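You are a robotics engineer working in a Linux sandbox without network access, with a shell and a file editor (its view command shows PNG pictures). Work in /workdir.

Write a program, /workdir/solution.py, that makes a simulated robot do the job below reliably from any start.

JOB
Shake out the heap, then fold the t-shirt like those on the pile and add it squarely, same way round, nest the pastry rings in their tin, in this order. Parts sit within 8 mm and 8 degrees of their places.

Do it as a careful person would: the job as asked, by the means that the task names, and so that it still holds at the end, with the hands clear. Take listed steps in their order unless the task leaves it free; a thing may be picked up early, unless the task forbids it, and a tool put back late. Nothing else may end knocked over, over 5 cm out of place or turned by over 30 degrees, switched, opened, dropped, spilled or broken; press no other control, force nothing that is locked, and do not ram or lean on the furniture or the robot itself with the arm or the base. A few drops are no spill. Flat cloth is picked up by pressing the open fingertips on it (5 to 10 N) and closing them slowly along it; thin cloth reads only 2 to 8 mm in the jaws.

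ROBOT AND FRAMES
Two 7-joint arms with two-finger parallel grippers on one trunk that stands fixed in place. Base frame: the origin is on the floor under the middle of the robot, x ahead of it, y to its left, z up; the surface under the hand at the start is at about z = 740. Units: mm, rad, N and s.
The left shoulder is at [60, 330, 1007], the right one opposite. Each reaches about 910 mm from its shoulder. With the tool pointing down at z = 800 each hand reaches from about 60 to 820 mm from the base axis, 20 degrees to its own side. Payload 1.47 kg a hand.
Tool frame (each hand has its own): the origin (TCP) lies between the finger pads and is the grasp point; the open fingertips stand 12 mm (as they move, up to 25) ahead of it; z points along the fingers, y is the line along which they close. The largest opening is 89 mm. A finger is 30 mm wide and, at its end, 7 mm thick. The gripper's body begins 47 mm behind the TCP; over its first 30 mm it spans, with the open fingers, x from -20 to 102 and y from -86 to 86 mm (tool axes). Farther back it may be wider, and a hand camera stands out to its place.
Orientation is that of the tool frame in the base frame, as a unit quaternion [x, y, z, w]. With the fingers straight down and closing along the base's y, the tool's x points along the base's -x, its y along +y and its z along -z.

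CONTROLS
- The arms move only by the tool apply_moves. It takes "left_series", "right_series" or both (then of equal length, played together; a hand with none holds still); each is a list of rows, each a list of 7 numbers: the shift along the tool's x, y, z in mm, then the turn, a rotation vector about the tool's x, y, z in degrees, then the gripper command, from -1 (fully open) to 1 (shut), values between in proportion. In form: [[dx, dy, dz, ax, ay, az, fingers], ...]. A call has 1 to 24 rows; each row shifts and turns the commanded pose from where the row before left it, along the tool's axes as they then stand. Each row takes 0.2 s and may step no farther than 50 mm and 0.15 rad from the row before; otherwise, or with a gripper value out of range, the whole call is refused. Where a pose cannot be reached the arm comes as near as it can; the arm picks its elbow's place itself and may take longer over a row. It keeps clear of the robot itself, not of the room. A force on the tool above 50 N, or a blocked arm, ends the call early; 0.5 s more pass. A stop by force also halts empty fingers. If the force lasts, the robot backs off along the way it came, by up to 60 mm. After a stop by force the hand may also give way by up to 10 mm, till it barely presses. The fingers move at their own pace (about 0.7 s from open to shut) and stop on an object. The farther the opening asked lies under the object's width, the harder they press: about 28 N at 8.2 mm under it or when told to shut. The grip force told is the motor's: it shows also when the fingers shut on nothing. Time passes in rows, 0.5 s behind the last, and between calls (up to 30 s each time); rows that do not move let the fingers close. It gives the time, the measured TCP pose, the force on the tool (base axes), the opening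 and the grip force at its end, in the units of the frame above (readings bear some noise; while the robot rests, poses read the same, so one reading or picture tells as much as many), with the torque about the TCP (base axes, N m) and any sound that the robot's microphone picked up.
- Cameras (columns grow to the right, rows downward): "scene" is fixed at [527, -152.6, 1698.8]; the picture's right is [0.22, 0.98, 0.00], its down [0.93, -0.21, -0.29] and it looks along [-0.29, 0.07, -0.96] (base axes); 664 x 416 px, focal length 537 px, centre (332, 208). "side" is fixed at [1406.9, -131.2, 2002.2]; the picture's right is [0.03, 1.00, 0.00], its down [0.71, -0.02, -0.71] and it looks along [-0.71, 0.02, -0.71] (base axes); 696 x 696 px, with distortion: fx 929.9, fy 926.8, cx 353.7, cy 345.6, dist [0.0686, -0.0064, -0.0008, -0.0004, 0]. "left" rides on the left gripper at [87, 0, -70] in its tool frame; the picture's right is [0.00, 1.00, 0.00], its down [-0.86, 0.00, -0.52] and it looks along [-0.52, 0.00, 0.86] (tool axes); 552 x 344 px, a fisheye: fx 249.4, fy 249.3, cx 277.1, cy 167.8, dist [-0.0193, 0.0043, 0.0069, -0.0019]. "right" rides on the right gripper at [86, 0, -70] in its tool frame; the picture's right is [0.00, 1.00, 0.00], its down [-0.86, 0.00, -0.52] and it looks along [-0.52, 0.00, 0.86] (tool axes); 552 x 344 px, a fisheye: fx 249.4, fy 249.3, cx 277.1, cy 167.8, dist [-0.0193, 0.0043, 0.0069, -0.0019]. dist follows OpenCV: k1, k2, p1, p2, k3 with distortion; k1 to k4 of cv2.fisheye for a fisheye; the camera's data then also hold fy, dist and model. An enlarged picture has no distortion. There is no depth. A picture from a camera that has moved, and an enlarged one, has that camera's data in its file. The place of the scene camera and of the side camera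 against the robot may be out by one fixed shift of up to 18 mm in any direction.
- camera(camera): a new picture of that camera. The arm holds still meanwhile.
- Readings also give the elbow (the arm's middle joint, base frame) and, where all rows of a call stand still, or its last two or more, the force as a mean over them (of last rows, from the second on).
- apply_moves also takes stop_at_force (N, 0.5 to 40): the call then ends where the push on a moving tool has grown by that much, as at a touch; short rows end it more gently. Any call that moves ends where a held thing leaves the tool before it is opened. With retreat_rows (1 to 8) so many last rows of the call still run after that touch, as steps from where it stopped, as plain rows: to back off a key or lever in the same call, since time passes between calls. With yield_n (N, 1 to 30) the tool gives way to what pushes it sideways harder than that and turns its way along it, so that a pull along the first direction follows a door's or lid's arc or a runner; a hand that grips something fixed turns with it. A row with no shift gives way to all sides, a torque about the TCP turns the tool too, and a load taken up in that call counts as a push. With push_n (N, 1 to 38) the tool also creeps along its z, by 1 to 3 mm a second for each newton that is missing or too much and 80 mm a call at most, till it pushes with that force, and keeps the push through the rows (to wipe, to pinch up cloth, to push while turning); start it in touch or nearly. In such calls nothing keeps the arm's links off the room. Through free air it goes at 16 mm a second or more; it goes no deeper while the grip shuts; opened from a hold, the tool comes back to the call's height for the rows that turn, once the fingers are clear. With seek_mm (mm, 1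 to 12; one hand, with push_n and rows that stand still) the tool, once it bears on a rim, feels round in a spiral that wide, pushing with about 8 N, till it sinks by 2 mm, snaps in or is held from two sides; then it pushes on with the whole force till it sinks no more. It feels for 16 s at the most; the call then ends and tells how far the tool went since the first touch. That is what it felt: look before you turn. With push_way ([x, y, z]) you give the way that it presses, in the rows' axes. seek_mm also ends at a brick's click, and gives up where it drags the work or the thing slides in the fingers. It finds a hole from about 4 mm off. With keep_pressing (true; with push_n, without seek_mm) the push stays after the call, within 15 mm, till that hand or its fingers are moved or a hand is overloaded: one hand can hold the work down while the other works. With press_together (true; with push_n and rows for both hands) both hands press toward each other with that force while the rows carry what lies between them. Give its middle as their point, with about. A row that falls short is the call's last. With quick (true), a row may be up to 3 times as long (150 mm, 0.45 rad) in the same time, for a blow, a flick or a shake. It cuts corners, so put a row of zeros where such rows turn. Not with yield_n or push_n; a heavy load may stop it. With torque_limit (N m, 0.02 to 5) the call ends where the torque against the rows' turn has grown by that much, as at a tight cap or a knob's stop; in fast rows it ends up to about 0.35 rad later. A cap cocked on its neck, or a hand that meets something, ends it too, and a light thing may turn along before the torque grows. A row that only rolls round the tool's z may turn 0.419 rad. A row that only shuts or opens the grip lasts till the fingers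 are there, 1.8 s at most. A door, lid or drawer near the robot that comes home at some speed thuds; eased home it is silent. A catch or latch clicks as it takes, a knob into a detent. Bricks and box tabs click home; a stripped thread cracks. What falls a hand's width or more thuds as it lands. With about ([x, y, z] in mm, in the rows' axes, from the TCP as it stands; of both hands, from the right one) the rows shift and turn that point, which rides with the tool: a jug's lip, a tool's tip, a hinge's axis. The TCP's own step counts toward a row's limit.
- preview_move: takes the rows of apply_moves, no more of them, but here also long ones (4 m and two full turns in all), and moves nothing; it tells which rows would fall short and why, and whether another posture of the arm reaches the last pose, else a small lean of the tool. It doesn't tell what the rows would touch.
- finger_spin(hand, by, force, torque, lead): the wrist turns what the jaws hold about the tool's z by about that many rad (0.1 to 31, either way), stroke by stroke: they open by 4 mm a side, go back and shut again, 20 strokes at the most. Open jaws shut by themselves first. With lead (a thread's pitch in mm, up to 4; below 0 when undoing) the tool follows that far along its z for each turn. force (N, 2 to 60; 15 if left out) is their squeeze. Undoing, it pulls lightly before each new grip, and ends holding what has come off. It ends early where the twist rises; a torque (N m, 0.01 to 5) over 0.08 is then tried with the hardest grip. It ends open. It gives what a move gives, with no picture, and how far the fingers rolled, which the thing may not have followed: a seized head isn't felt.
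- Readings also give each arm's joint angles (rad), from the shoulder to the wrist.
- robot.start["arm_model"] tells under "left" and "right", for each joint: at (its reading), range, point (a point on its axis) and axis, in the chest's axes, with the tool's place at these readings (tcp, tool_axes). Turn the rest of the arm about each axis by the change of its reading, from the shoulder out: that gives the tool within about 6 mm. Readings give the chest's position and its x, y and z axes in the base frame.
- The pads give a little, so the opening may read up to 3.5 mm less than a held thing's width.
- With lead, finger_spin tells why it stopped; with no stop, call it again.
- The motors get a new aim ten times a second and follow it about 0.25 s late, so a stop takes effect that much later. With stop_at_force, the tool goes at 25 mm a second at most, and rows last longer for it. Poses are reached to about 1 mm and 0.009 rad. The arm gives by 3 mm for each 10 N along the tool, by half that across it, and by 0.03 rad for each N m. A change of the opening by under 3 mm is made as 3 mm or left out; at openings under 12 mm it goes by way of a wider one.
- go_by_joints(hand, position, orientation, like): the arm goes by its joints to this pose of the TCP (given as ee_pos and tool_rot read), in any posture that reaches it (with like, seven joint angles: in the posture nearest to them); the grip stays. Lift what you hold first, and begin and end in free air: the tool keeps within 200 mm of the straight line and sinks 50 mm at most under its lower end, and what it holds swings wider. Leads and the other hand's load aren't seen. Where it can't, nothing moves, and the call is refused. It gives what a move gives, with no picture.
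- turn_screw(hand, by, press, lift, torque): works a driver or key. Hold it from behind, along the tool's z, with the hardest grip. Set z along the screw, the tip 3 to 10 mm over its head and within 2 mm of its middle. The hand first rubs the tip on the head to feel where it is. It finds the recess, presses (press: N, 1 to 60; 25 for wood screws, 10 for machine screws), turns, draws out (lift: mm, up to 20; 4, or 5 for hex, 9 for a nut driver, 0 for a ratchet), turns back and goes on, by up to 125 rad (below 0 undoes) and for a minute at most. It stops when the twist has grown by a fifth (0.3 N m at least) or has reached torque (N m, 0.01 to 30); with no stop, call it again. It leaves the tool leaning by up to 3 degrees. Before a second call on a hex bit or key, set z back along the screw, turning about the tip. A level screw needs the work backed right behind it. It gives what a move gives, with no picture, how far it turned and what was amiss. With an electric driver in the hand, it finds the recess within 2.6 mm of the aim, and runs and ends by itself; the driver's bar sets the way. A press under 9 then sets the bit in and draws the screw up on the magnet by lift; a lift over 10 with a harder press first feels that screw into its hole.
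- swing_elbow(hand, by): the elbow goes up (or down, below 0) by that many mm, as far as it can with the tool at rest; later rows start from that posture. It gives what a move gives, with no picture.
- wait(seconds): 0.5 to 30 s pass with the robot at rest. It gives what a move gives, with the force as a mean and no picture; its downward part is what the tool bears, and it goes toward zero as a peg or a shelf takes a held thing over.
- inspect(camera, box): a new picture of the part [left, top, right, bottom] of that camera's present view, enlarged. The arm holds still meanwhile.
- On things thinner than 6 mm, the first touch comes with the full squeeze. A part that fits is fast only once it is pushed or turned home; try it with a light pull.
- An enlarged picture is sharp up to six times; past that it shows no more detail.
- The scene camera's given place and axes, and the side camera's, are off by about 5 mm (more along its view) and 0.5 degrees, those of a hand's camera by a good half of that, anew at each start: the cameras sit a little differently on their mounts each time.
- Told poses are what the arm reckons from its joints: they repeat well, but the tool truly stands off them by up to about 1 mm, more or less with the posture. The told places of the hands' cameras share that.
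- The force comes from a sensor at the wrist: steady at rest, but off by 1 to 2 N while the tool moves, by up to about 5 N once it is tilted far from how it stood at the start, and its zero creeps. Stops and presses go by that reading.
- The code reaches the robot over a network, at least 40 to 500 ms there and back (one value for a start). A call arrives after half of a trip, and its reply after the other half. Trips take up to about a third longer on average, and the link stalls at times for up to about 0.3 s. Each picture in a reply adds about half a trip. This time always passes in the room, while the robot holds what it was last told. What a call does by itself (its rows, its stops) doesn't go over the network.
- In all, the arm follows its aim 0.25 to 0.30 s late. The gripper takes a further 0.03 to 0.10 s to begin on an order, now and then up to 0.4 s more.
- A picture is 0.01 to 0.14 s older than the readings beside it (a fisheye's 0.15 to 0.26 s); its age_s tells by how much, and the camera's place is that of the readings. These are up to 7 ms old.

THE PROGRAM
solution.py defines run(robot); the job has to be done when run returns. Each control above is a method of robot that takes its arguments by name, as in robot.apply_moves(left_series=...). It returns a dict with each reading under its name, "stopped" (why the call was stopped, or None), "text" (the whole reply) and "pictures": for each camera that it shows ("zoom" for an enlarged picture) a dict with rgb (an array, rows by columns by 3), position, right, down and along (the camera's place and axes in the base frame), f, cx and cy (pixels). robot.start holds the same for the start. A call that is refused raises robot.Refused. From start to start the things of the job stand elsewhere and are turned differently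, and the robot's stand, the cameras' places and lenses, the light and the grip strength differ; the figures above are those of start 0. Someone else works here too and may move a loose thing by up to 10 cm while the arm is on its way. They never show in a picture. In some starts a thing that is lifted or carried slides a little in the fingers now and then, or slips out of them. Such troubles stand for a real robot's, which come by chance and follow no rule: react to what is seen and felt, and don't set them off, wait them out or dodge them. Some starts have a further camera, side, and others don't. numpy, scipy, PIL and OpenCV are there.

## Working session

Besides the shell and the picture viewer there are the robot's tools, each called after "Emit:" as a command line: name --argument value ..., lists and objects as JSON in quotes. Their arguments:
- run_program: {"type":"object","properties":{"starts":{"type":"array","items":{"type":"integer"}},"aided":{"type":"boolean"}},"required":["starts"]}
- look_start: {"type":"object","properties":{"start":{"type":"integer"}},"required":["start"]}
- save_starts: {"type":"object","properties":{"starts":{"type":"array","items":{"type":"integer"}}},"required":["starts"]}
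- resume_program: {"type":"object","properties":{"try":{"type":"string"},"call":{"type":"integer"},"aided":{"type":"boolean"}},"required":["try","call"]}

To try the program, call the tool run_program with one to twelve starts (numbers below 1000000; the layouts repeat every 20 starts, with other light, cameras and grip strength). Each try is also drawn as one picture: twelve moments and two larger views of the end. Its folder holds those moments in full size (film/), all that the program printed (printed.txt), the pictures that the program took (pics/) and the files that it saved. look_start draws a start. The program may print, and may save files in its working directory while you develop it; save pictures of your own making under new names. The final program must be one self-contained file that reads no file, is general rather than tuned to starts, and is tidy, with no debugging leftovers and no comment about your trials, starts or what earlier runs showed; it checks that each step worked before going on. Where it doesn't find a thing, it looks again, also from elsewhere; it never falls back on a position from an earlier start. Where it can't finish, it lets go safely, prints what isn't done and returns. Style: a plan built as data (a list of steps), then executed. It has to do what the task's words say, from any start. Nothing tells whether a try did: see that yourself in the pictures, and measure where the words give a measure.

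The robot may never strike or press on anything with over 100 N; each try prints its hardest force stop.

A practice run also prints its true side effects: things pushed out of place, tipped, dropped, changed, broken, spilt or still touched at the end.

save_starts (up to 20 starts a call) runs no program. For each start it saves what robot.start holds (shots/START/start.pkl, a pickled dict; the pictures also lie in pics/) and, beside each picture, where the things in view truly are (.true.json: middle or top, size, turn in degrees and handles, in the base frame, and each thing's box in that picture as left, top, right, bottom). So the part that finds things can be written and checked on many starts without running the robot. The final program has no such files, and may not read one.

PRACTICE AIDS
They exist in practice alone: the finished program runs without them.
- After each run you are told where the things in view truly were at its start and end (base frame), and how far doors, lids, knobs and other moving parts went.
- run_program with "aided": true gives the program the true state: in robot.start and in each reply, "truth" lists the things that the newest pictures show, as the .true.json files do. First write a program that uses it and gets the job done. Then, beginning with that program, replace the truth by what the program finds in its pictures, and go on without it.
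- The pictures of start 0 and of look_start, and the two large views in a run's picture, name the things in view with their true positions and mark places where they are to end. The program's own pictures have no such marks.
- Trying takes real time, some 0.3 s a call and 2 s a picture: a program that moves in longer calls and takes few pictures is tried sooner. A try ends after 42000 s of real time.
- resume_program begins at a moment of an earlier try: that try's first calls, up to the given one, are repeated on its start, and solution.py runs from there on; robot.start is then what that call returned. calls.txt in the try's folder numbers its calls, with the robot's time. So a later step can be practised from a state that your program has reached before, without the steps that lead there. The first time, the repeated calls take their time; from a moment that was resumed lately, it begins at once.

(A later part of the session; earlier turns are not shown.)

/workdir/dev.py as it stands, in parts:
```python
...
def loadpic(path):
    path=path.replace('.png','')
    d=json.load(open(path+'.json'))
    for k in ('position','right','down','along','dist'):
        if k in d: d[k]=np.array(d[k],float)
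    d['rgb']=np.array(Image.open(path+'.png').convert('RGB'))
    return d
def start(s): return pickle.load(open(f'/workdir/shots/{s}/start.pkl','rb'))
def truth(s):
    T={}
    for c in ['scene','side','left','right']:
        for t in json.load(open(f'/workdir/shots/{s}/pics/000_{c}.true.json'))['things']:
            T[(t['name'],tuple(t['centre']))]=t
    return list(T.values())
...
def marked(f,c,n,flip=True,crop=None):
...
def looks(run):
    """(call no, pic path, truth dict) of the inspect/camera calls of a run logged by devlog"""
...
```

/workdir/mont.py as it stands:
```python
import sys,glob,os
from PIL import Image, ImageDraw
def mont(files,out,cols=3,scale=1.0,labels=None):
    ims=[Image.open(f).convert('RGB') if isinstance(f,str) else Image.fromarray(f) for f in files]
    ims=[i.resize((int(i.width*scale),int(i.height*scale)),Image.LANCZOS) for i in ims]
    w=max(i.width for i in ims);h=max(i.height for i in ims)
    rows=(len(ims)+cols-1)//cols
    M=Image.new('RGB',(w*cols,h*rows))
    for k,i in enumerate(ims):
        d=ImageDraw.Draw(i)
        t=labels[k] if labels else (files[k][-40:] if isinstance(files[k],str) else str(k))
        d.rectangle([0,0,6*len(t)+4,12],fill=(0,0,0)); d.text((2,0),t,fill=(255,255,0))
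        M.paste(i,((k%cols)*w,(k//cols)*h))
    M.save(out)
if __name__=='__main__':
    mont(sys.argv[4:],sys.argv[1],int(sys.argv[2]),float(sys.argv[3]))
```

View /workdir/viz/a.png

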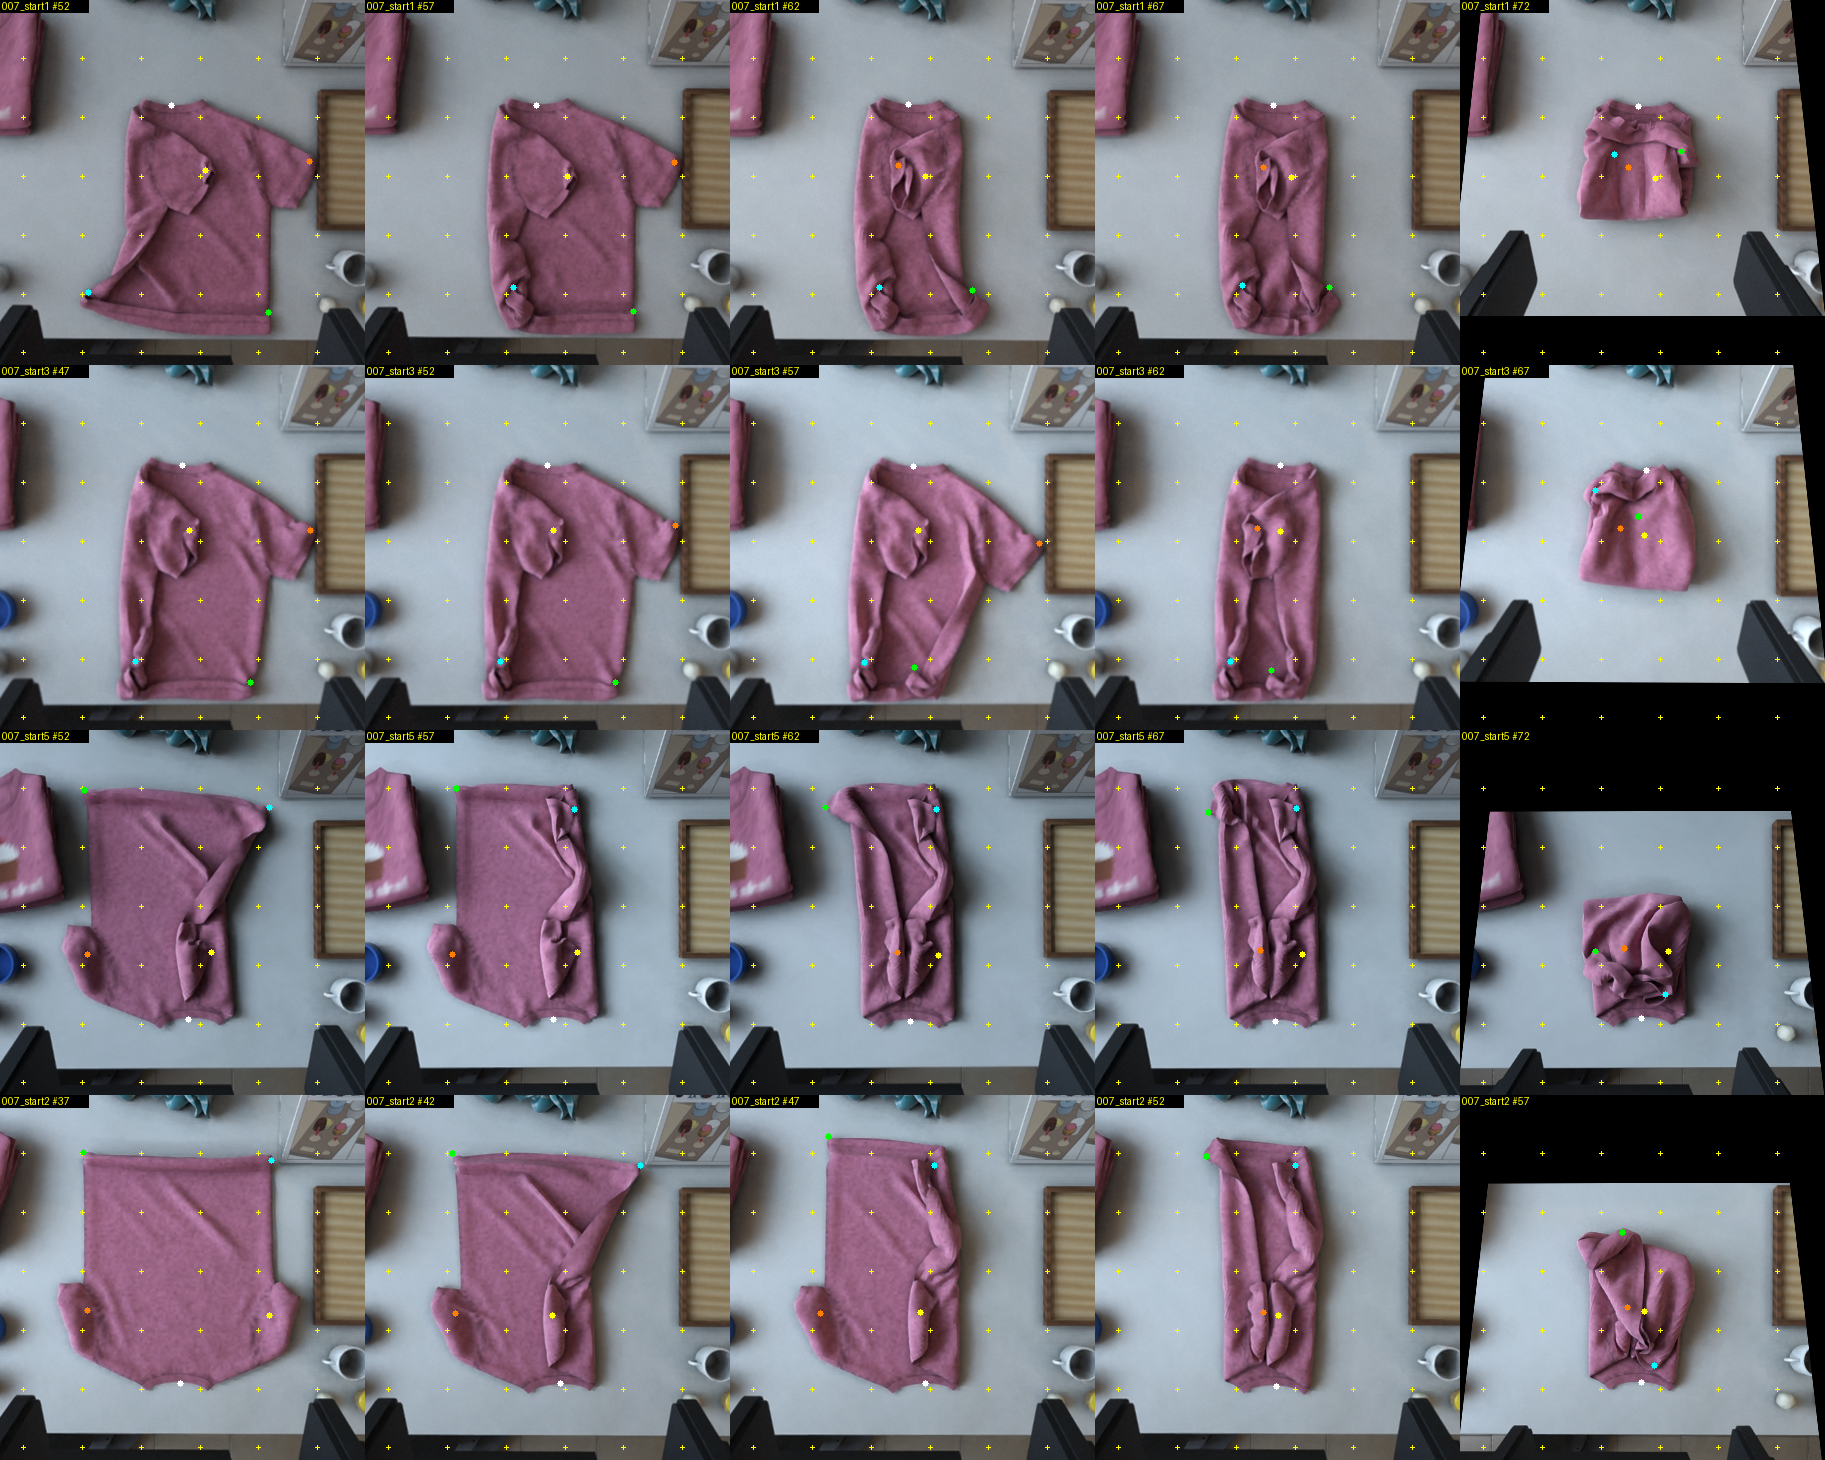

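```bash
cd /workdir; grep truth runs/007_start5/log.txt | tail -3; grep truth runs/007_start1/log.txt | sed -n '8,12p'; python3 - <<'E'
import sys; sys.path.insert(0,'/workdir')
from mont import mont
from dev import *
for t in truth(0):
    if 'shirt' in t['name'] or 'tin' in t['name'] or 'ring' in t['name']: print(t)
d='/workdir/runs/007_start5/pics/'
ims=[]
for n in ['094_side','103_side','106_side','108_side','112_side']:
    im=loadpic(d+n)['rgb'][300:696,130:560]; ims.append(im)
ims.append(loadpic(d+'111_zoom')['rgb'][80:476,60:490])
mont(ims,'/workdir/viz/a.png',3,1.3)
E
ls runs/007_start5; tail -30 runs/007_start5/printed.txt
```

```text
     truth {"centre": [602, -74, 799], "corners": [[538, -161, 814], [727, -112, 790], [677, 27, 788], [491, -23, 799]], "top_z": 825, "own_corners": [[688, 9, 794], [719, -123, 783], [622, -126, 802], [583, -44, 799]], "lies_open": 0.25, "neck": [706, -58, 793]}
     truth {"centre": [603, -74, 800], "corners": [[540, -161, 815], [728, -113, 788], [679, 26, 787], [492, -18, 796]], "top_z": 825, "own_corners": [[689, 10, 793], [719, -123, 783], [624, -125, 802], [584, -44, 799]], "lies_open": 0.25, "neck": [705, -58, 788]}
     truth {"centre": [603, -74, 800], "corners": [[540, -161, 815], [728, -113, 788], [679, 26, 787], [492, -18, 796]], "top_z": 825, "own_corners": [[689, 10, 793], [719, -123, 783], [624, -125, 802], [584, -44, 799]], "lies_open": 0.25, "neck": [705, -58, 788]}
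     truth {"centre": [446, -371, 1063], "corners": [[422, -605, 1147], [476, -607, 1151], [449, -106, 1154], [435, -107, 1149]], "top_z": 1173, "own_corners": [[444, -617, 1145], [476, -403, 963], [445, -113, 1149], [418, -492, 887]], "lies_open": 0.21, "neck": [436, -250, 952]}
     truth {"centre": [635, -385, 983], "corners": [[634, -609, 1091], [701, -167, 1073], [656, -141, 1085], [585, -596, 1091]], "top_z": 1118, "own_corners": [[608, -610, 1091], [690, -424, 883], [666, -149, 1088], [577, -508, 812]], "lies_open": 0.26, "neck": [626, -262, 877]}
     truth {"centre": [362, -370, 748], "corners": [[503, -529, 748], [458, -206, 742], [281, -133, 749], [217, -570, 754]], "top_z": 780, "own_corners": [[225, -580, 742], [483, -419, 757], [281, -143, 746], [498, -518, 748]], "lies_open": 0.57, "neck": [474, -260, 742]}
     truth {"centre": [445, -374, 1063], "corners": [[476, -599, 1147], [471, -134, 1148], [443, -118, 1150], [423, -603, 1165]], "top_z": 1172, "own_corners": [[440, -526, 857], [447, -217, 862], [452, -129, 1150], [447, -603, 1152]], "lies_open": 0.2, "neck": [487, -370, 1097]}
     truth {"centre": [642, -375, 993], "corners": [[619, -587, 1081], [679, -590, 1096], [678, -149, 1095], [651, -133, 1096]], "top_z": 1116, "own_corners": [[603, -528, 788], [606, -214, 792], [661, -145, 1092], [650, -592, 1096]], "lies_open": 0.25, "neck": [671, -376, 1015]}
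{'name': 'pink t-shirt', 'centre': [494.0, -325.0, 775.0], 'corners': [[491.0, -434.0, 744.0], [580.0, -384.0, 754.0], [505.0, -231.0, 744.0], [405.0, -271.0, 741.0]], 'top_z': 861.0, 'own_corners': [[428.0, -321.0, 741.0], [486.0, -320.0, 741.0], [529.0, -419.0, 741.0], [439.0, -247.0, 746.0]], 'lies_open': 0.19, 'neck': [580.0, -325.0, 750.0], 'box': [228, 76, 365, 192]}
{'name': 'ring tin', 'centre': [440.0, -21.0, 751.0], 'size': [70.0, 70.0, 22.0], 'yaw': -74.0, 'tilt': 0, 'foot_top_z': [740.0, 762.0], 'box': [436, 89, 474, 133]}
{'name': 'largest pastry ring', 'centre': [464.0, 102.0, 756.0], 'size': [58.0, 58.0, 32.0], 'yaw': -84.0, 'tilt': 0, 'foot_top_z': [740.0, 772.0], 'box': [478, 111, 507, 146]}
{'name': 'large pastry ring', 'centre': [304.0, -40.0, 756.0], 'size': [48.0, 48.0, 32.0], 'yaw': -67.0, 'tilt': 0, 'foot_top_z': [740.0, 772.0], 'box': [441, 16, 483, 60]}
{'name': 'medium pastry ring', 'centre': [263.0, 65.0, 756.0], 'size': [39.0, 39.0, 32.0], 'yaw': -96.0, 'tilt': 0, 'foot_top_z': [740.0, 772.0], 'box': [482, 11, 519, 52]}
{'name': 'small pastry ring', 'centre': [393.0, 164.0, 756.0], 'size': [29.0, 29.0, 32.0], 'yaw': -84.0, 'tilt': 0, 'foot_top_z': [740.0, 772.0], 'box': [506, 92, 526, 113]}
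{'name': 'smallest pastry ring', 'centre': [395.0, 75.0, 756.0], 'size': [20.0, 20.0, 32.0], 'yaw': -80.0, 'tilt': 0, 'foot_top_z': [740.0, 772.0], 'box': [484, 89, 502, 105]}
{'name': 'folded pink t-shirt', 'centre': [666.0, 32.0, 771.0], 'size': [189.0, 229.0, 21.0], 'yaw': -85.0, 'tilt': 0, 'foot_top_z': [761.0, 782.0], 'box': [406, 168, 484, 247]}
{'name': 'folded pink t-shirt', 'centre': [666.0, 39.0, 750.0], 'size': [189.0, 229.0, 21.0], 'yaw': -87.0, 'tilt': 0, 'foot_top_z': [738.0, 762.0], 'box': [403, 160, 482, 233]}
calls.txt
film
film.png
log.txt
pics
printed.txt
solution.py
done
```

View /workdir/viz/a.png

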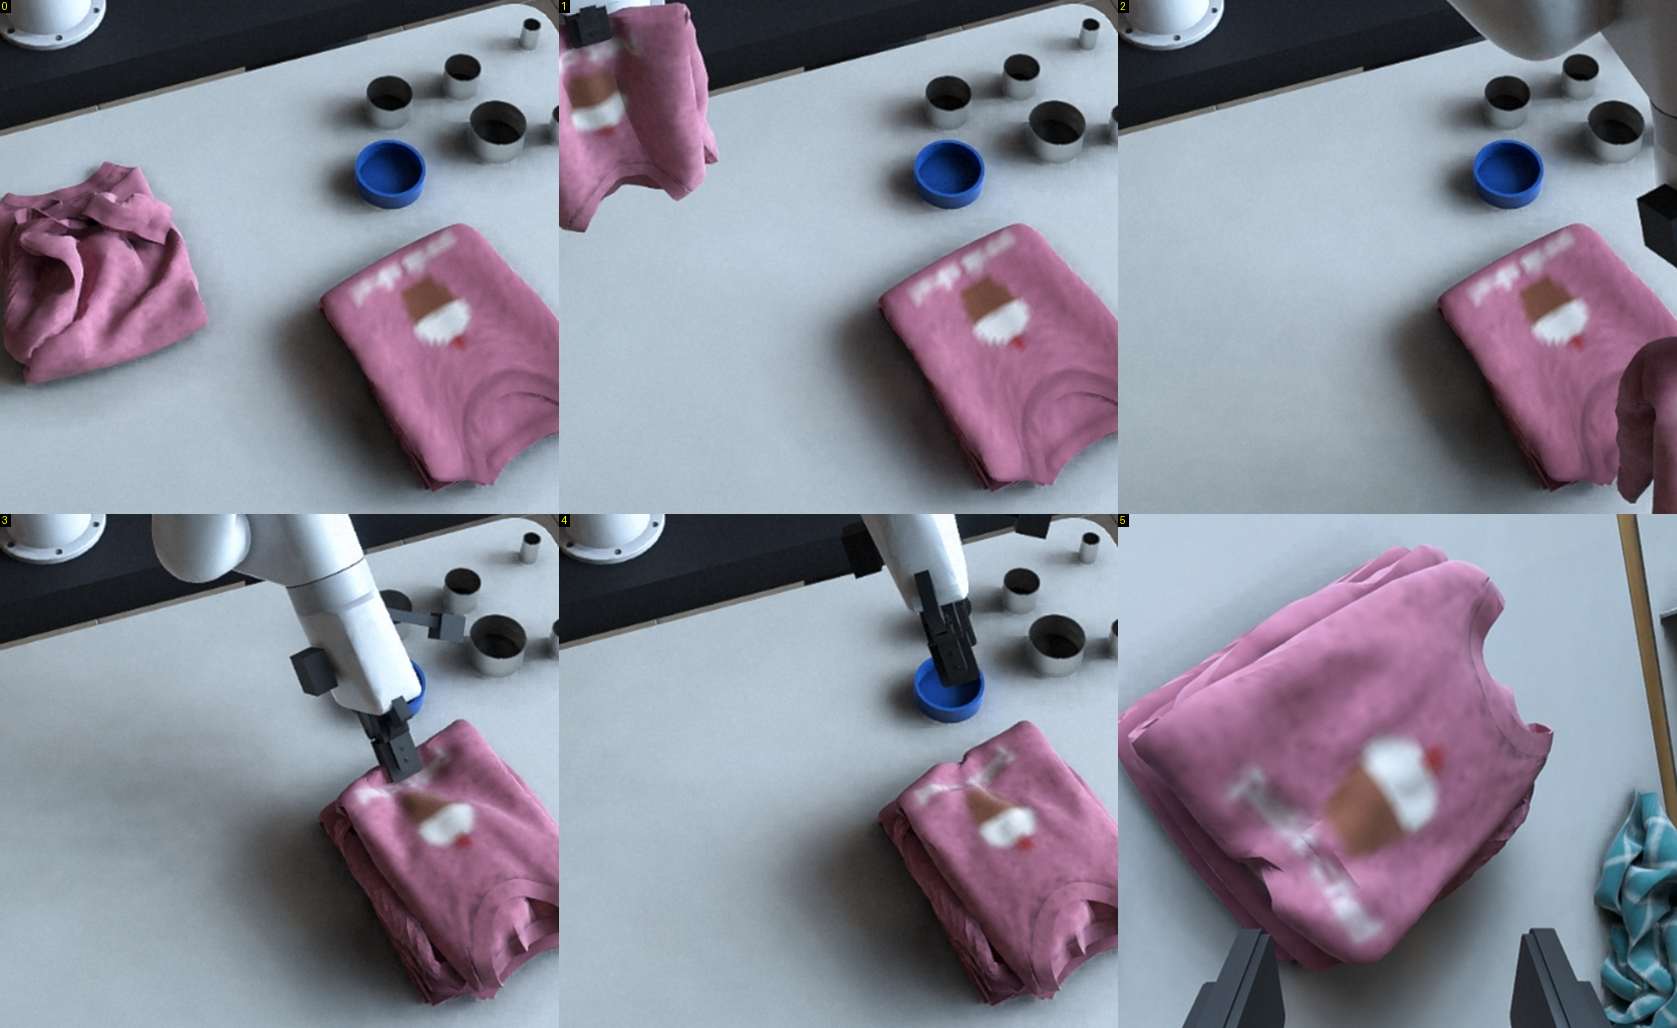

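```bash
cd /workdir; python3 - <<'E'
import sys; sys.path.insert(0,'/workdir')
from mont import mont
from dev import *
ims=[];lab=[]
for run,calls in (('007_start1',(32,35,43,44,45)),('007_start3',(22,25,33,34,35)),('007_start5',(43,44,45)),('007_start2',(33,34,35))):
    for n,f,t in looks(run):
        if n in calls and 'zoom' not in f:
            im=marked(f,np.array(t['own_corners']),np.array(t['neck']),flip=False)
            if 'side' in f: im=im[60:620,0:560]
            ims.append(im); lab.append(f'{run} #{n}'); print(run,n,t['own_corners'],t['neck'])
mont(ims,'/workdir/viz/a.png',4,.8,lab)
E
sed -n '/^#38 /,/^#48 /p' runs/007_start1/log.txt | cut -c1-200 | grep -v truth
```

```text
007_start1 35 [[603, -528, 788], [606, -214, 792], [661, -145, 1092], [650, -592, 1096]] [671, -376, 1015]
007_start1 44 [[744, -537, 1139], [751, -204, 1145], [729, -200, 840], [728, -533, 840]] [710, -369, 764]
007_start3 25 [[597, -543, 777], [639, -241, 764], [653, -133, 1093], [668, -594, 1100]] [676, -382, 1006]
007_start3 34 [[740, -542, 1153], [754, -201, 1145], [714, -225, 815], [720, -525, 826]] [706, -368, 756]
007_start5 44 [[225, -189, 1140], [232, -532, 1130], [291, -522, 830], [279, -210, 835]] [257, -368, 767]
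007_start2 34 [[229, -194, 1145], [228, -544, 1136], [274, -532, 833], [284, -208, 845]] [240, -374, 774]
#38 inspect 2s t=84.7 {'camera': 'right', 'box': [147, 3, 407, 263]} 
hem left 1 [561.0, -226.0] [562.0, -228.0]
hem right 0 [526.0, -549.0] [524.0, -548.0]
pinch left [531.9, -245.9] spin -96.2 lean 12.0 W 40
pinch right [498.4, -524.1] spin -96.2 lean 0.0 W 40
#39 apply_moves 14s t=87.3 {'quick': True} 
     left 7 [531.9, -240.5, 774.6] F [0.5, -0.4, 0.1] open 40.3 q [0.6, 1.2, 0.5, 0.9, -0.3, 1.0, -0.7]
     right 7 [497.7, -523.8, 771.8] F [-0.3, 0.2, 0.1] open 40.0 q [-0.5, 0.4, 0.1, 2.2, -0.1, 0.6, 1.3]
#40 apply_moves 231s t=96.0 {'push_n': 7} 
     left 12 [534.6, -245.2, 769.4] F [1.2, -0.5, 7.9] open 6.1 q [0.6, 1.2, 0.5, 0.8, -0.3, 1.0, -0.7]
     right 12 [500.6, -524.5, 767.0] F [0.1, -0.2, 7.0] open 6.5 q [-0.5, 0.4, 0.1, 2.2, -0.0, 0.6, 1.3]
pinched {'left': 6.1, 'right': 6.5}
#41 apply_moves 60s t=98.7 {'quick': True} 
     left 7 [449.3, -230.0, 1214.2] F [1.5, -0.9, 0.7] open 3.2 q [0.7, 0.5, 0.5, 0.9, -0.3, 1.3, -0.5]
     right 7 [449.0, -500.3, 1216.1] F [0.1, 0.2, -0.1] open 3.6 q [-0.5, -0.1, 0.1, 1.4, 0.0, 1.8, 1.2]
#42 apply_moves 43s t=100.7 {'stop_at_force': 4} STOP stopped in row 5 (right hand): the force on the tool changed by as much as was asked; the commanded pose now lies on the row's line, as far along 
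     left 6 [448.9, -210.8, 1215.2] F [1.3, -4.0, 0.8] open 3.2 q [0.7, 0.5, 0.5, 0.9, -0.3, 1.3, -0.5]
     right 6 [450.1, -519.4, 1218.0] F [0.0, 3.1, -0.2] open 3.6 q [-0.5, -0.0, 0.0, 1.3, 0.0, 1.8, 1.1]
     text: time: 100.7 | left_ee_pos: [448.9, -210.8, 1215.2] | left_tool_rot: [-0.687, 0.689, -0.226, -0.041] | left_wrist_force: [1.3, -4.0, 0.8] | left_moment: [0.09, 0.24, -0.07] | left_opening: 3
stretch 270.3 -> 308.6 open 3.2 3.6
#43 apply_moves 76s t=104.0 {'quick': True} 
     left 12 [720.2, -207.6, 1171.5] F [2.5, -3.4, 0.7] open 3.2 q [0.6, 1.0, 0.4, 0.5, -0.4, 0.7, -0.8]
     right 12 [719.8, -514.0, 1169.0] F [0.3, 2.4, -0.3] open 3.6 q [-0.3, 0.5, 0.1, 0.9, -0.0, 1.3, 1.3]
#44 camera 5s t=104.0 {'camera': 'side'} 
#45 apply_moves 109s t=108.0 {} 
     left 14 [250.5, -212.3, 773.6] F [0.5, -3.6, 2.8] open 3.2 q [0.8, 0.7, 0.5, 1.8, -0.4, 0.8, -0.1]
     right 14 [249.2, -515.0, 770.5] F [0.9, 3.9, 3.8] open 3.6 q [-0.6, -0.2, -0.2, 3.0, -0.1, 0.4, 0.9]
#46 apply_moves 76s t=111.7 {'quick': True} 
     left 13 [331.7, -0.5, 1048.3] F [-0.3, 0.4, -0.1] open 40.3 q [0.4, -0.2, 0.4, 2.0, 0.1, 1.3, -0.1]
     right 13 [418.5, -370.0, 1201.7] F [0.4, 0.2, -0.5] open 88.6 q [-0.1, -0.6, -0.0, 2.0, 0.0, 1.3, -0.1]
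#47 inspect 2s t=111.7 {'camera': 'right', 'box': [147, 3, 407, 263]} 
FLAT toward 0.9
frame [231.8, -359.1] 0.2 len 398.3
sleeve fold 1 [288.9, 238.3]
pinch right [520.1, -148.0] spin 0.2 lean 0.0 W 40
#48 apply_moves 12s t=113.9 {'quick': True} 
```

View /workdir/viz/a.png

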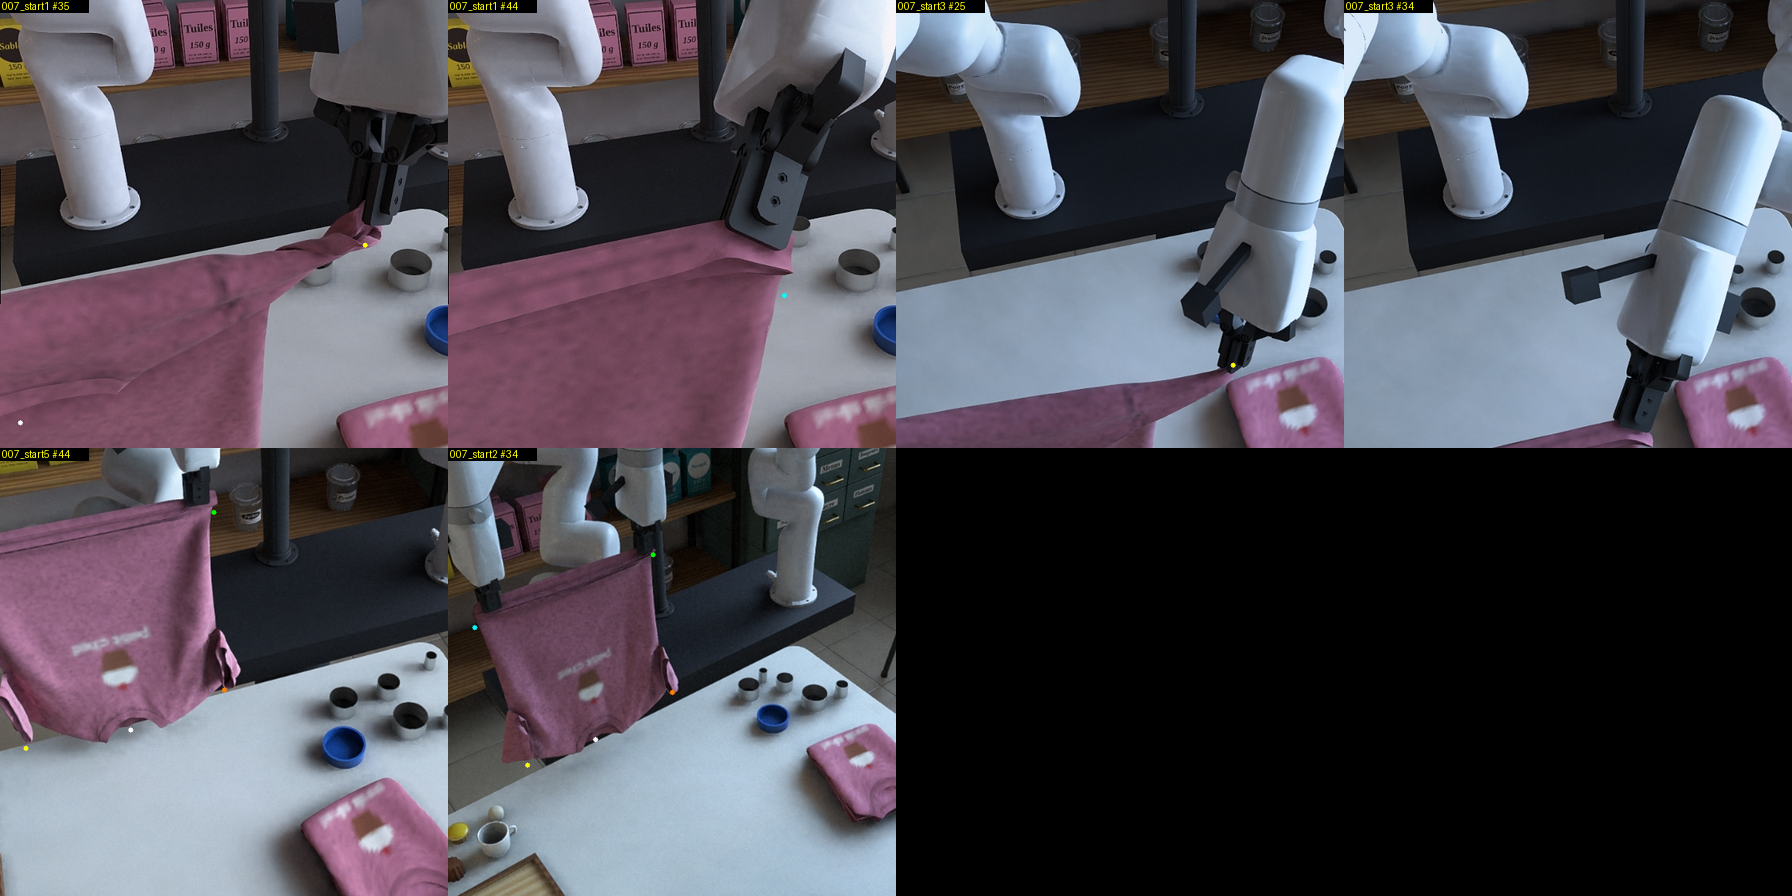

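```bash
cd /workdir
for s in 1 2 3 5 6 0; do echo == $s; sed -n '/^packet \[/,$p' runs/007_start$s/log.txt | grep -v truth | cut -c1-150 | grep -E "touch|packet|right" | head -9; done; grep -h "lies_open" runs/007_start1/log.txt | sed 's/.*lies_open//' | cut -c1-8 | tr '\n' ' '; python3 - <<'E'
import sys; sys.path.insert(0,'/workdir')
from mont import mont
from dev import *
ims=[];lab=[]
for run in ('007_start5','007_start3','007_start1','007_start2'):
    L=looks(run); 
    k=[i for i,l in enumerate(L) if 'zoom' in l[1]]
    for n,f,t in L[k[-2]+2:k[-1]][:3]:
        im=loadpic(f)['rgb']
        if 'side' in f: im=im[250:696,0:552]
        ims.append(im); lab.append(f'{run} #{n}')
mont(ims,'/workdir/viz/a.png',3,.9,lab)
E
```

```text
== 1
packet [198.1, -103.7] [398.3, 96.5] edge 198.1 -2.7
     right 6 [450.5, -360.8, 784.8] F [0.3, -0.3, 0.2] open 56.2 q [1.5, -0.5, -1.8, 2.6, -1.0, 0.5, 2.2]
     right 16 [457.2, -361.1, 770.4] F [1.3, -0.5, 9.2] open 10.8 q [1.7, -0.5, -1.9, 2.6, -1.1, 0.4, 2.3]
packet grip 10.8
     right 8 [587.7, -360.3, 1055.2] F [0.3, -0.7, -0.5] open 10.1 q [2.0, -0.5, -1.7, 1.5, -0.5, 1.5, 1.9]
     right 24 [660.1, -181.9, 1056.5] F [0.1, -0.3, -0.7] open 9.4 q [2.7, -1.0, -1.6, 1.1, -1.1, 1.8, -0.8]
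     right 9 [782.2, -76.6, 1043.9] F [0.9, -0.2, -2.1] open 8.6 q [3.1, -1.2, -1.6, 0.8, -1.6, 1.5, -0.8]
     right 11 [787.1, -72.5, 1039.5] F [-0.2, -0.8, -1.4] open 8.6 q [3.1, -1.2, -1.6, 0.8, -1.6, 1.4, -0.8]
     right 9 [564.3, -37.6, 850.8] F [0.2, -0.6, -0.8] open 30.2 q [2.6, -1.1, -1.7, 2.2, -2.0, 1.3, 0.3]
== 2
packet [126.5, -101.3] [395.4, 92.0] edge 126.5 -2.9
     right 8 [567.9, -359.8, 864.9] F [-0.8, -0.5, -0.2] open 43.5 q [0.1, 1.2, -0.4, 0.6, 0.2, 2.3, -1.6]
     right 5 [568.9, -360.4, 859.7] F [-0.8, -0.6, -1.2] open 43.5 q [0.0, 1.3, -0.3, 0.3, 0.2, 2.4, -1.6]
touch 822.7
     right 2 [568.0, -360.7, 858.5] F [-0.8, -0.2, -0.1] open 43.5 q [0.0, 1.3, -0.3, 0.4, 0.2, 2.3, -1.6]
#63 camera 3s t=168.8 {'camera': 'right'} 
     right 7 [560.3, -360.3, 834.3] F [-0.9, -0.8, 0.2] open 35.6 q [0.0, 1.3, -0.3, 0.4, 0.2, 2.3, -1.6]
packet grip 35.6
     right 9 [429.7, -362.2, 1059.7] F [0.0, -0.2, -0.1] open 0.0 q [0.3, -0.4, -0.3, 2.1, -0.1, 1.4, -1.6]
== 3
packet [191.5, -103.0] [399.6, 94.3] edge 191.5 -4.9
     right 7 [410.8, -353.5, 781.9] F [1.1, -1.1, 0.6] open 36.3 q [1.2, -0.9, -1.7, 2.9, -2.3, 0.7, 3.1]
#70 apply_moves 47s t=204.5 {'stop_at_force': 3} STOP stopped in row 5 (right hand): the force on the tool changed by as much as was asked; the comman
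     right 5 [411.1, -353.9, 773.5] F [1.3, -1.0, 1.3] open 36.3 q [1.2, -1.0, -1.7, 2.9, -2.3, 0.8, 3.0]
touch 740.0
     right 2 [452.7, -358.4, 773.8] F [1.5, -0.7, 0.6] open 36.3 q [1.3, -1.2, -1.8, 2.8, -2.3, 0.9, 2.9]
#73 camera 8s t=205.6 {'camera': 'right'} 
     right 7 [444.2, -357.1, 769.4] F [2.2, -1.4, 3.2] open 8.5 q [1.2, -1.3, -1.8, 2.8, -2.3, 1.0, 2.8]
packet grip 8.5
== 5
packet [189.9, -93.5] [407.8, 88.9] edge 189.9 -4.7
     right 7 [533.2, -353.3, 781.2] F [-0.2, -0.6, -0.5] open 36.4 q [0.2, 0.8, -0.3, 1.5, 0.1, 1.5, -1.8]
#75 apply_moves 63s t=201.9 {'stop_at_force': 3} STOP stopped in row 5 (right hand): the force on the tool changed by as much as was asked; the comman
     right 5 [531.6, -354.1, 773.0] F [-0.8, -1.2, 1.1] open 36.0 q [0.2, 0.8, -0.3, 1.5, 0.1, 1.5, -1.8]
touch 739.5
     right 2 [490.6, -355.1, 773.6] F [-0.3, -0.3, 0.0] open 36.4 q [0.2, 0.7, -0.3, 1.7, 0.1, 1.4, -1.8]
#78 camera 21s t=203.1 {'camera': 'right'} 
     right 7 [498.8, -356.6, 769.1] F [-1.0, -0.6, 2.1] open 5.2 q [0.2, 0.7, -0.3, 1.7, 0.1, 1.4, -1.8]
packet grip 5.2
== 6
packet [191.4, -109.2] [459.5, 104.8] edge 193.1 -5.8
     right 8 [533.0, -200.0, 785.3] F [0.8, 1.5, 1.5] open 44.3 q [0.1, 1.4, 0.5, 0.5, -0.2, 2.2, -1.3]
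#60 apply_moves 4s t=146.1 {'stop_at_force': 3} STOP stopped in row 4 (right hand): the force on the tool changed by as much as was asked; the command
     right 5 [534.2, -199.4, 778.7] F [0.3, 1.9, 3.3] open 44.1 q [0.1, 1.4, 0.4, 0.5, -0.2, 2.2, -1.3]
touch 741.7
     right 2 [491.9, -204.3, 778.7] F [0.8, 1.6, 1.3] open 44.1 q [-0.1, 1.1, 0.6, 1.1, -0.3, 2.0, -1.2]
#63 camera 5s t=147.5 {'camera': 'right'} 
     right 7 [500.1, -202.7, 767.7] F [0.2, 1.5, 2.7] open 8.8 q [-0.1, 1.2, 0.6, 1.0, -0.3, 2.0, -1.2]
packet grip 8.8
== 0
packet [143.6, -98.1] [390.9, 53.2] edge 143.6 -22.4
     right 8 [556.5, -523.5, 851.1] F [-0.4, 0.0, -0.4] open 44.1 q [-0.2, 1.4, -0.1, 0.3, -0.4, 2.3, -2.1]
     right 5 [556.4, -522.3, 833.9] F [-0.2, -0.1, -0.5] open 44.1 q [-0.2, 1.4, -0.1, 0.4, -0.4, 2.2, -2.1]
touch 796.9
     right 2 [556.2, -522.3, 821.8] F [-0.1, 0.0, -0.4] open 44.1 q [-0.1, 1.4, -0.2, 0.4, -0.3, 2.2, -2.1]
#63 camera 4s t=169.8 {'camera': 'right'} 
     right 7 [528.3, -531.6, 769.1] F [-0.1, -0.1, 0.0] open 2.9 q [-0.1, 1.2, -0.1, 0.9, -0.3, 1.9, -2.1]
packet grip 2.9
     right 9 [402.4, -566.9, 1059.1] F [0.0, -0.1, -1.0] open 2.9 q [-0.4, -0.2, -0.2, 2.0, -0.0, 1.4, -2.4]
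": 0.19, ": 0.13, ": 0.28, ": 0.11, ": 0.32, ": 0.21, ": 0.26, ": 0.57, ": 0.2,  ": 0.25, ": 0.71, ": 0.15, ": 0.88, ": 0.7,  ": 0.67, ": 0.47, ": 0.46, ": 0.23, ": 0.23, ": 0.1,  ": 0.11, ": 0.11, ": 0.18, ": 0.18, 
```

View /workdir/viz/a.png

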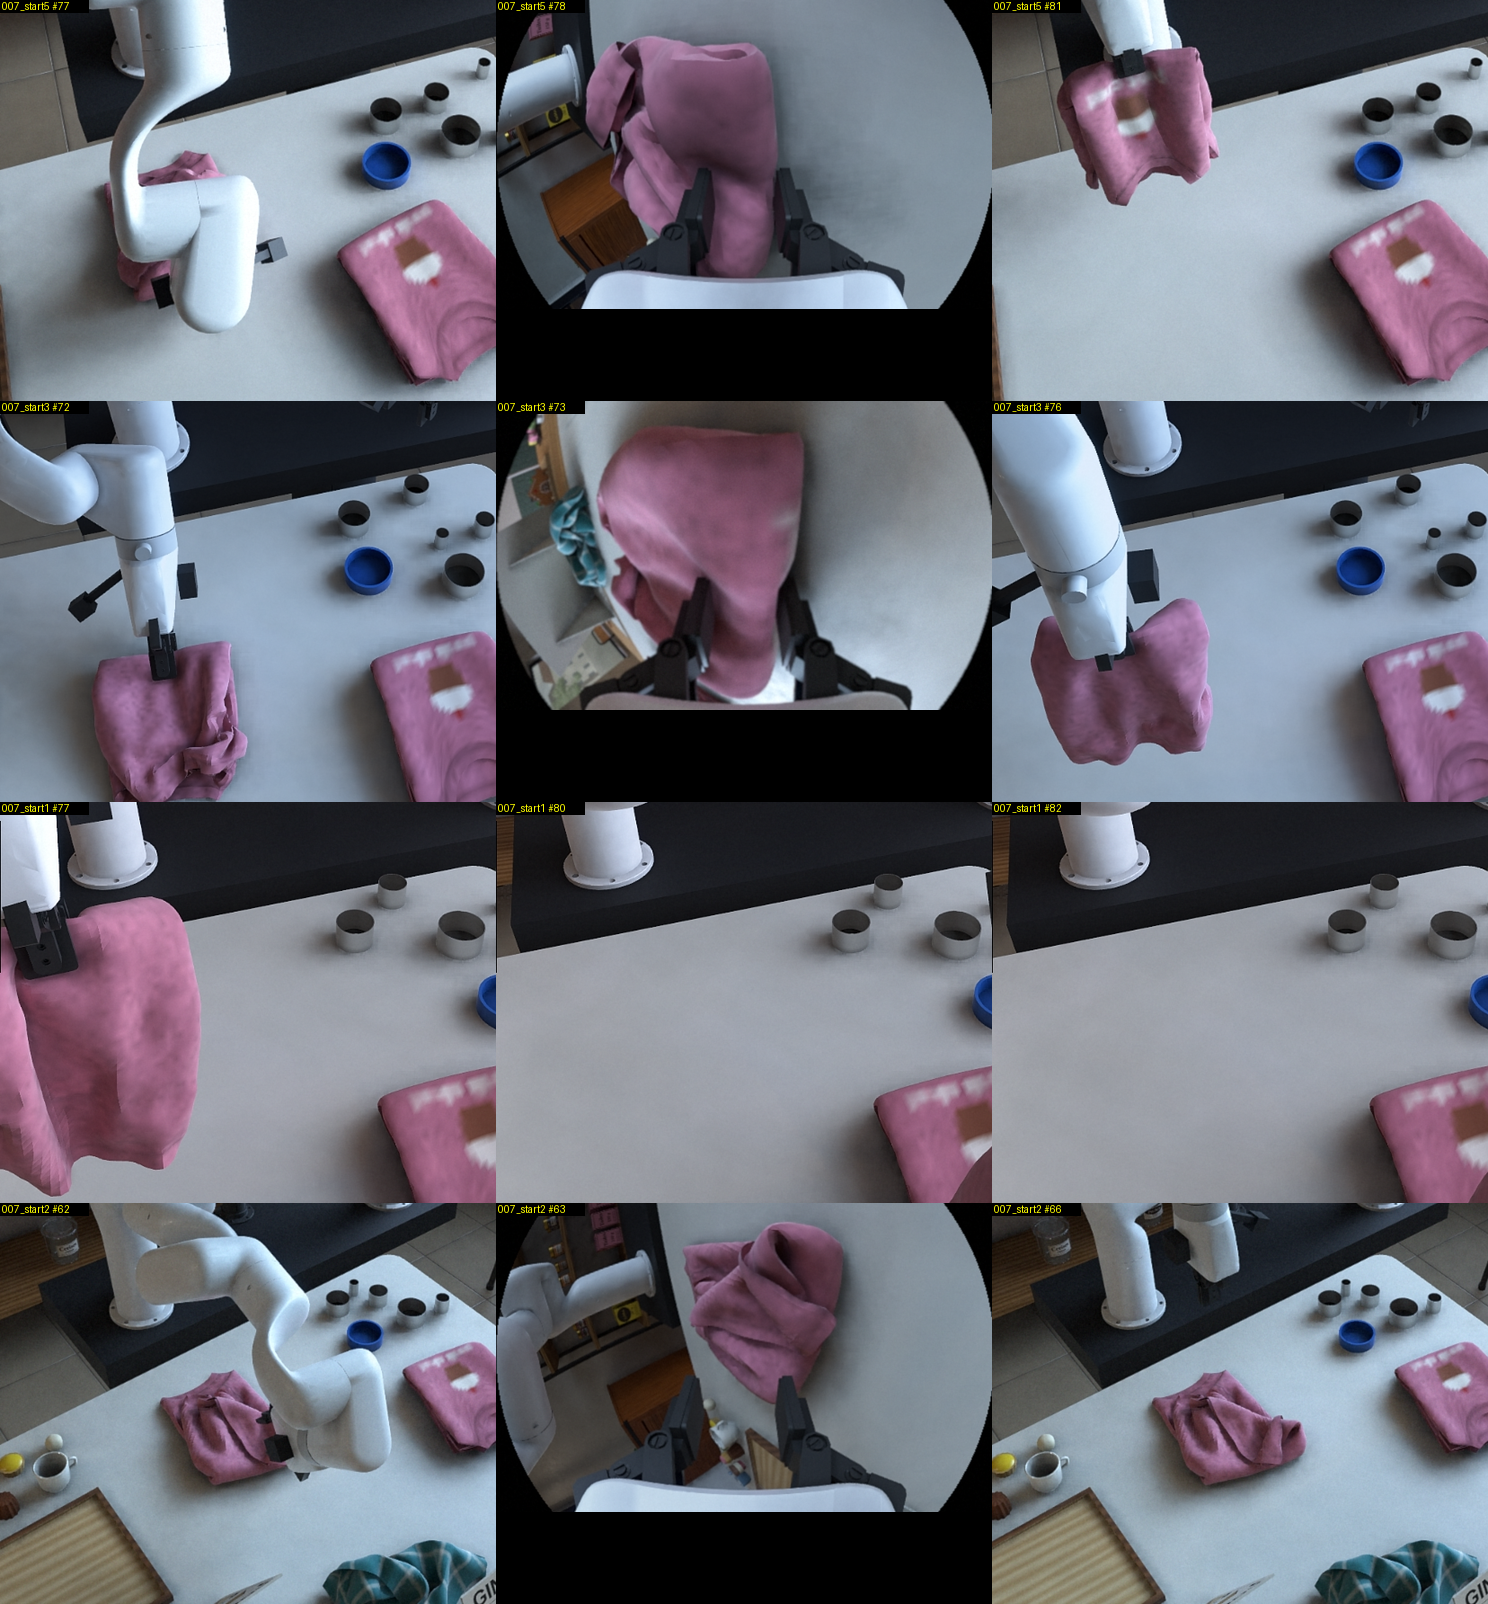

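```bash
cd /workdir; sed -n 76,86p runs/007_start1/calls.txt | cut -c1-260; grep -rhi "short" runs/00[2-7]*/log.txt runs/00[2-7]*/printed.txt runs/*/calls.txt 2>/dev/null | cut -c1-420 | sort | uniq | head -8; python3 - <<'E'
import pickle
s=pickle.load(open('/workdir/shots/0/start.pkl','rb')); print(s.keys()); print(s['text'][-900:]); print(s['arm_model']['right']['range'])
E
grep -h "STOP" runs/007*/log.txt | cut -c1-420 | sed 's/^#[0-9]* apply_moves [0-9]*s t=[0-9.]* //' | sort | uniq | awk '!s[substr($0,40,60)]++' | head
```

```text
76 214.4 s apply_moves
77 214.6 s camera
78 221.0 s apply_moves
79 222.7 s apply_moves
80 222.8 s camera
81 224.6 s apply_moves
82 224.7 s camera
83 227.0 s apply_moves
84 228.4 s apply_moves
85 228.6 s inspect
86 228.8 s camera
dict_keys(['stopped', 'text', 'time', 'left_ee_pos', 'left_tool_rot', 'left_wrist_force', 'left_moment', 'left_opening', 'left_grasp_force', 'left_joint angles', 'left_elbow', 'right_ee_pos', 'right_tool_rot', 'right_wrist_force', 'right_moment', 'right_opening', 'right_grasp_force', 'right_joint angles', 'right_elbow', 'chest position', 'chest axes', 'pictures', 'arm_model'])
time: 0.0
left_ee_pos: [388.3, 51.9, 1048.7]
left_tool_rot: [0.0, 1.0, 0.002, 0.0]
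left_wrist_force: [0.0, 0.0, 0.0]
left_moment: [0.0, 0.0, 0.0]
left_opening: 88.7
left_grasp_force: 0.1
left_joint angles: [0.642, -0.166, 0.058, 1.984, 0.007, 1.325, -2.445]
left_elbow: [61.0, 326.1, 1304.9]
right_ee_pos: [426.0, -351.9, 1050.7]
right_tool_rot: [0.0, 1.0, 0.0, 0.0]
right_wrist_force: [0.0, 0.0, 0.0]
right_moment: [0.0, 0.0, 0.0]
right_opening: 88.7
right_grasp_force: 0.1
right_joint angles: [-0.993, -0.552, 0.726, 2.162, 0.36, 1.421, 2.738]
right_elbow: [24.0, -210.1, 1277.0]
chest position: [-0.0, -0.1, 1006.9]
chest axes: [[1.0, 0.0, 0.0], [0.0, 1.0, 0.0], [0.0, 0.0, 1.0]]
[[-3.05433, 3.05433], [-2.02458, 2.05949], [-3.05433, 3.05433], [-0.05236, 3.15905], [-3.05433, 3.05433], [-1.65806, 3.10669], [-3.05433, 3.05433]]
{'push_n': 9} STOP stopped in row 3 (right hand): the force on the tool passed its limit at 50 N (the readings are from after the stop); the commanded pose is now the measured one
{'stop_at_force': 3} STOP stopped in row 4 (right hand): the force on the tool changed by as much as was asked; the commanded pose now lies on the row's line, as far along as the tool got
{'stop_at_force': 3} STOP stopped in row 5 (right hand): the force on the tool changed by as much as was asked; the commanded pose now lies on the row's line, as far along as the tool got
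{'stop_at_force': 4} STOP stopped in row 6 (left hand): the force on the tool changed by as much as was asked; the commanded pose now lies on the row's line, as far along as the tool got
{'stop_at_force': 4} STOP stopped in row 6 (right hand): the force on the tool changed by as much as was asked; the commanded pose now lies on the row's line, as far along as the tool got
{'stop_at_force': 4} STOP stopped in row 7 (left hand): the force on the tool changed by as much as was asked; the commanded pose now lies on the row's line, as far along as the tool got
{'stop_at_force': 4} STOP stopped in row 7 (left hand): the held thing left the tool; the commanded pose is now the measured one
{'stop_at_force': 4} STOP stopped in row 7 (right hand): the force on the tool changed by as much as was asked; the commanded pose now lies on the row's line, as far along as the tool got
{'stop_at_force': 4} STOP stopped in row 7 (right hand): the held thing left the tool; the commanded pose is now the measured one
{'stop_at_force': 4} STOP stopped in row 8 (left hand): the force on the tool changed by as much as was asked; the commanded pose now lies on the row's line, as far along as the tool got
```

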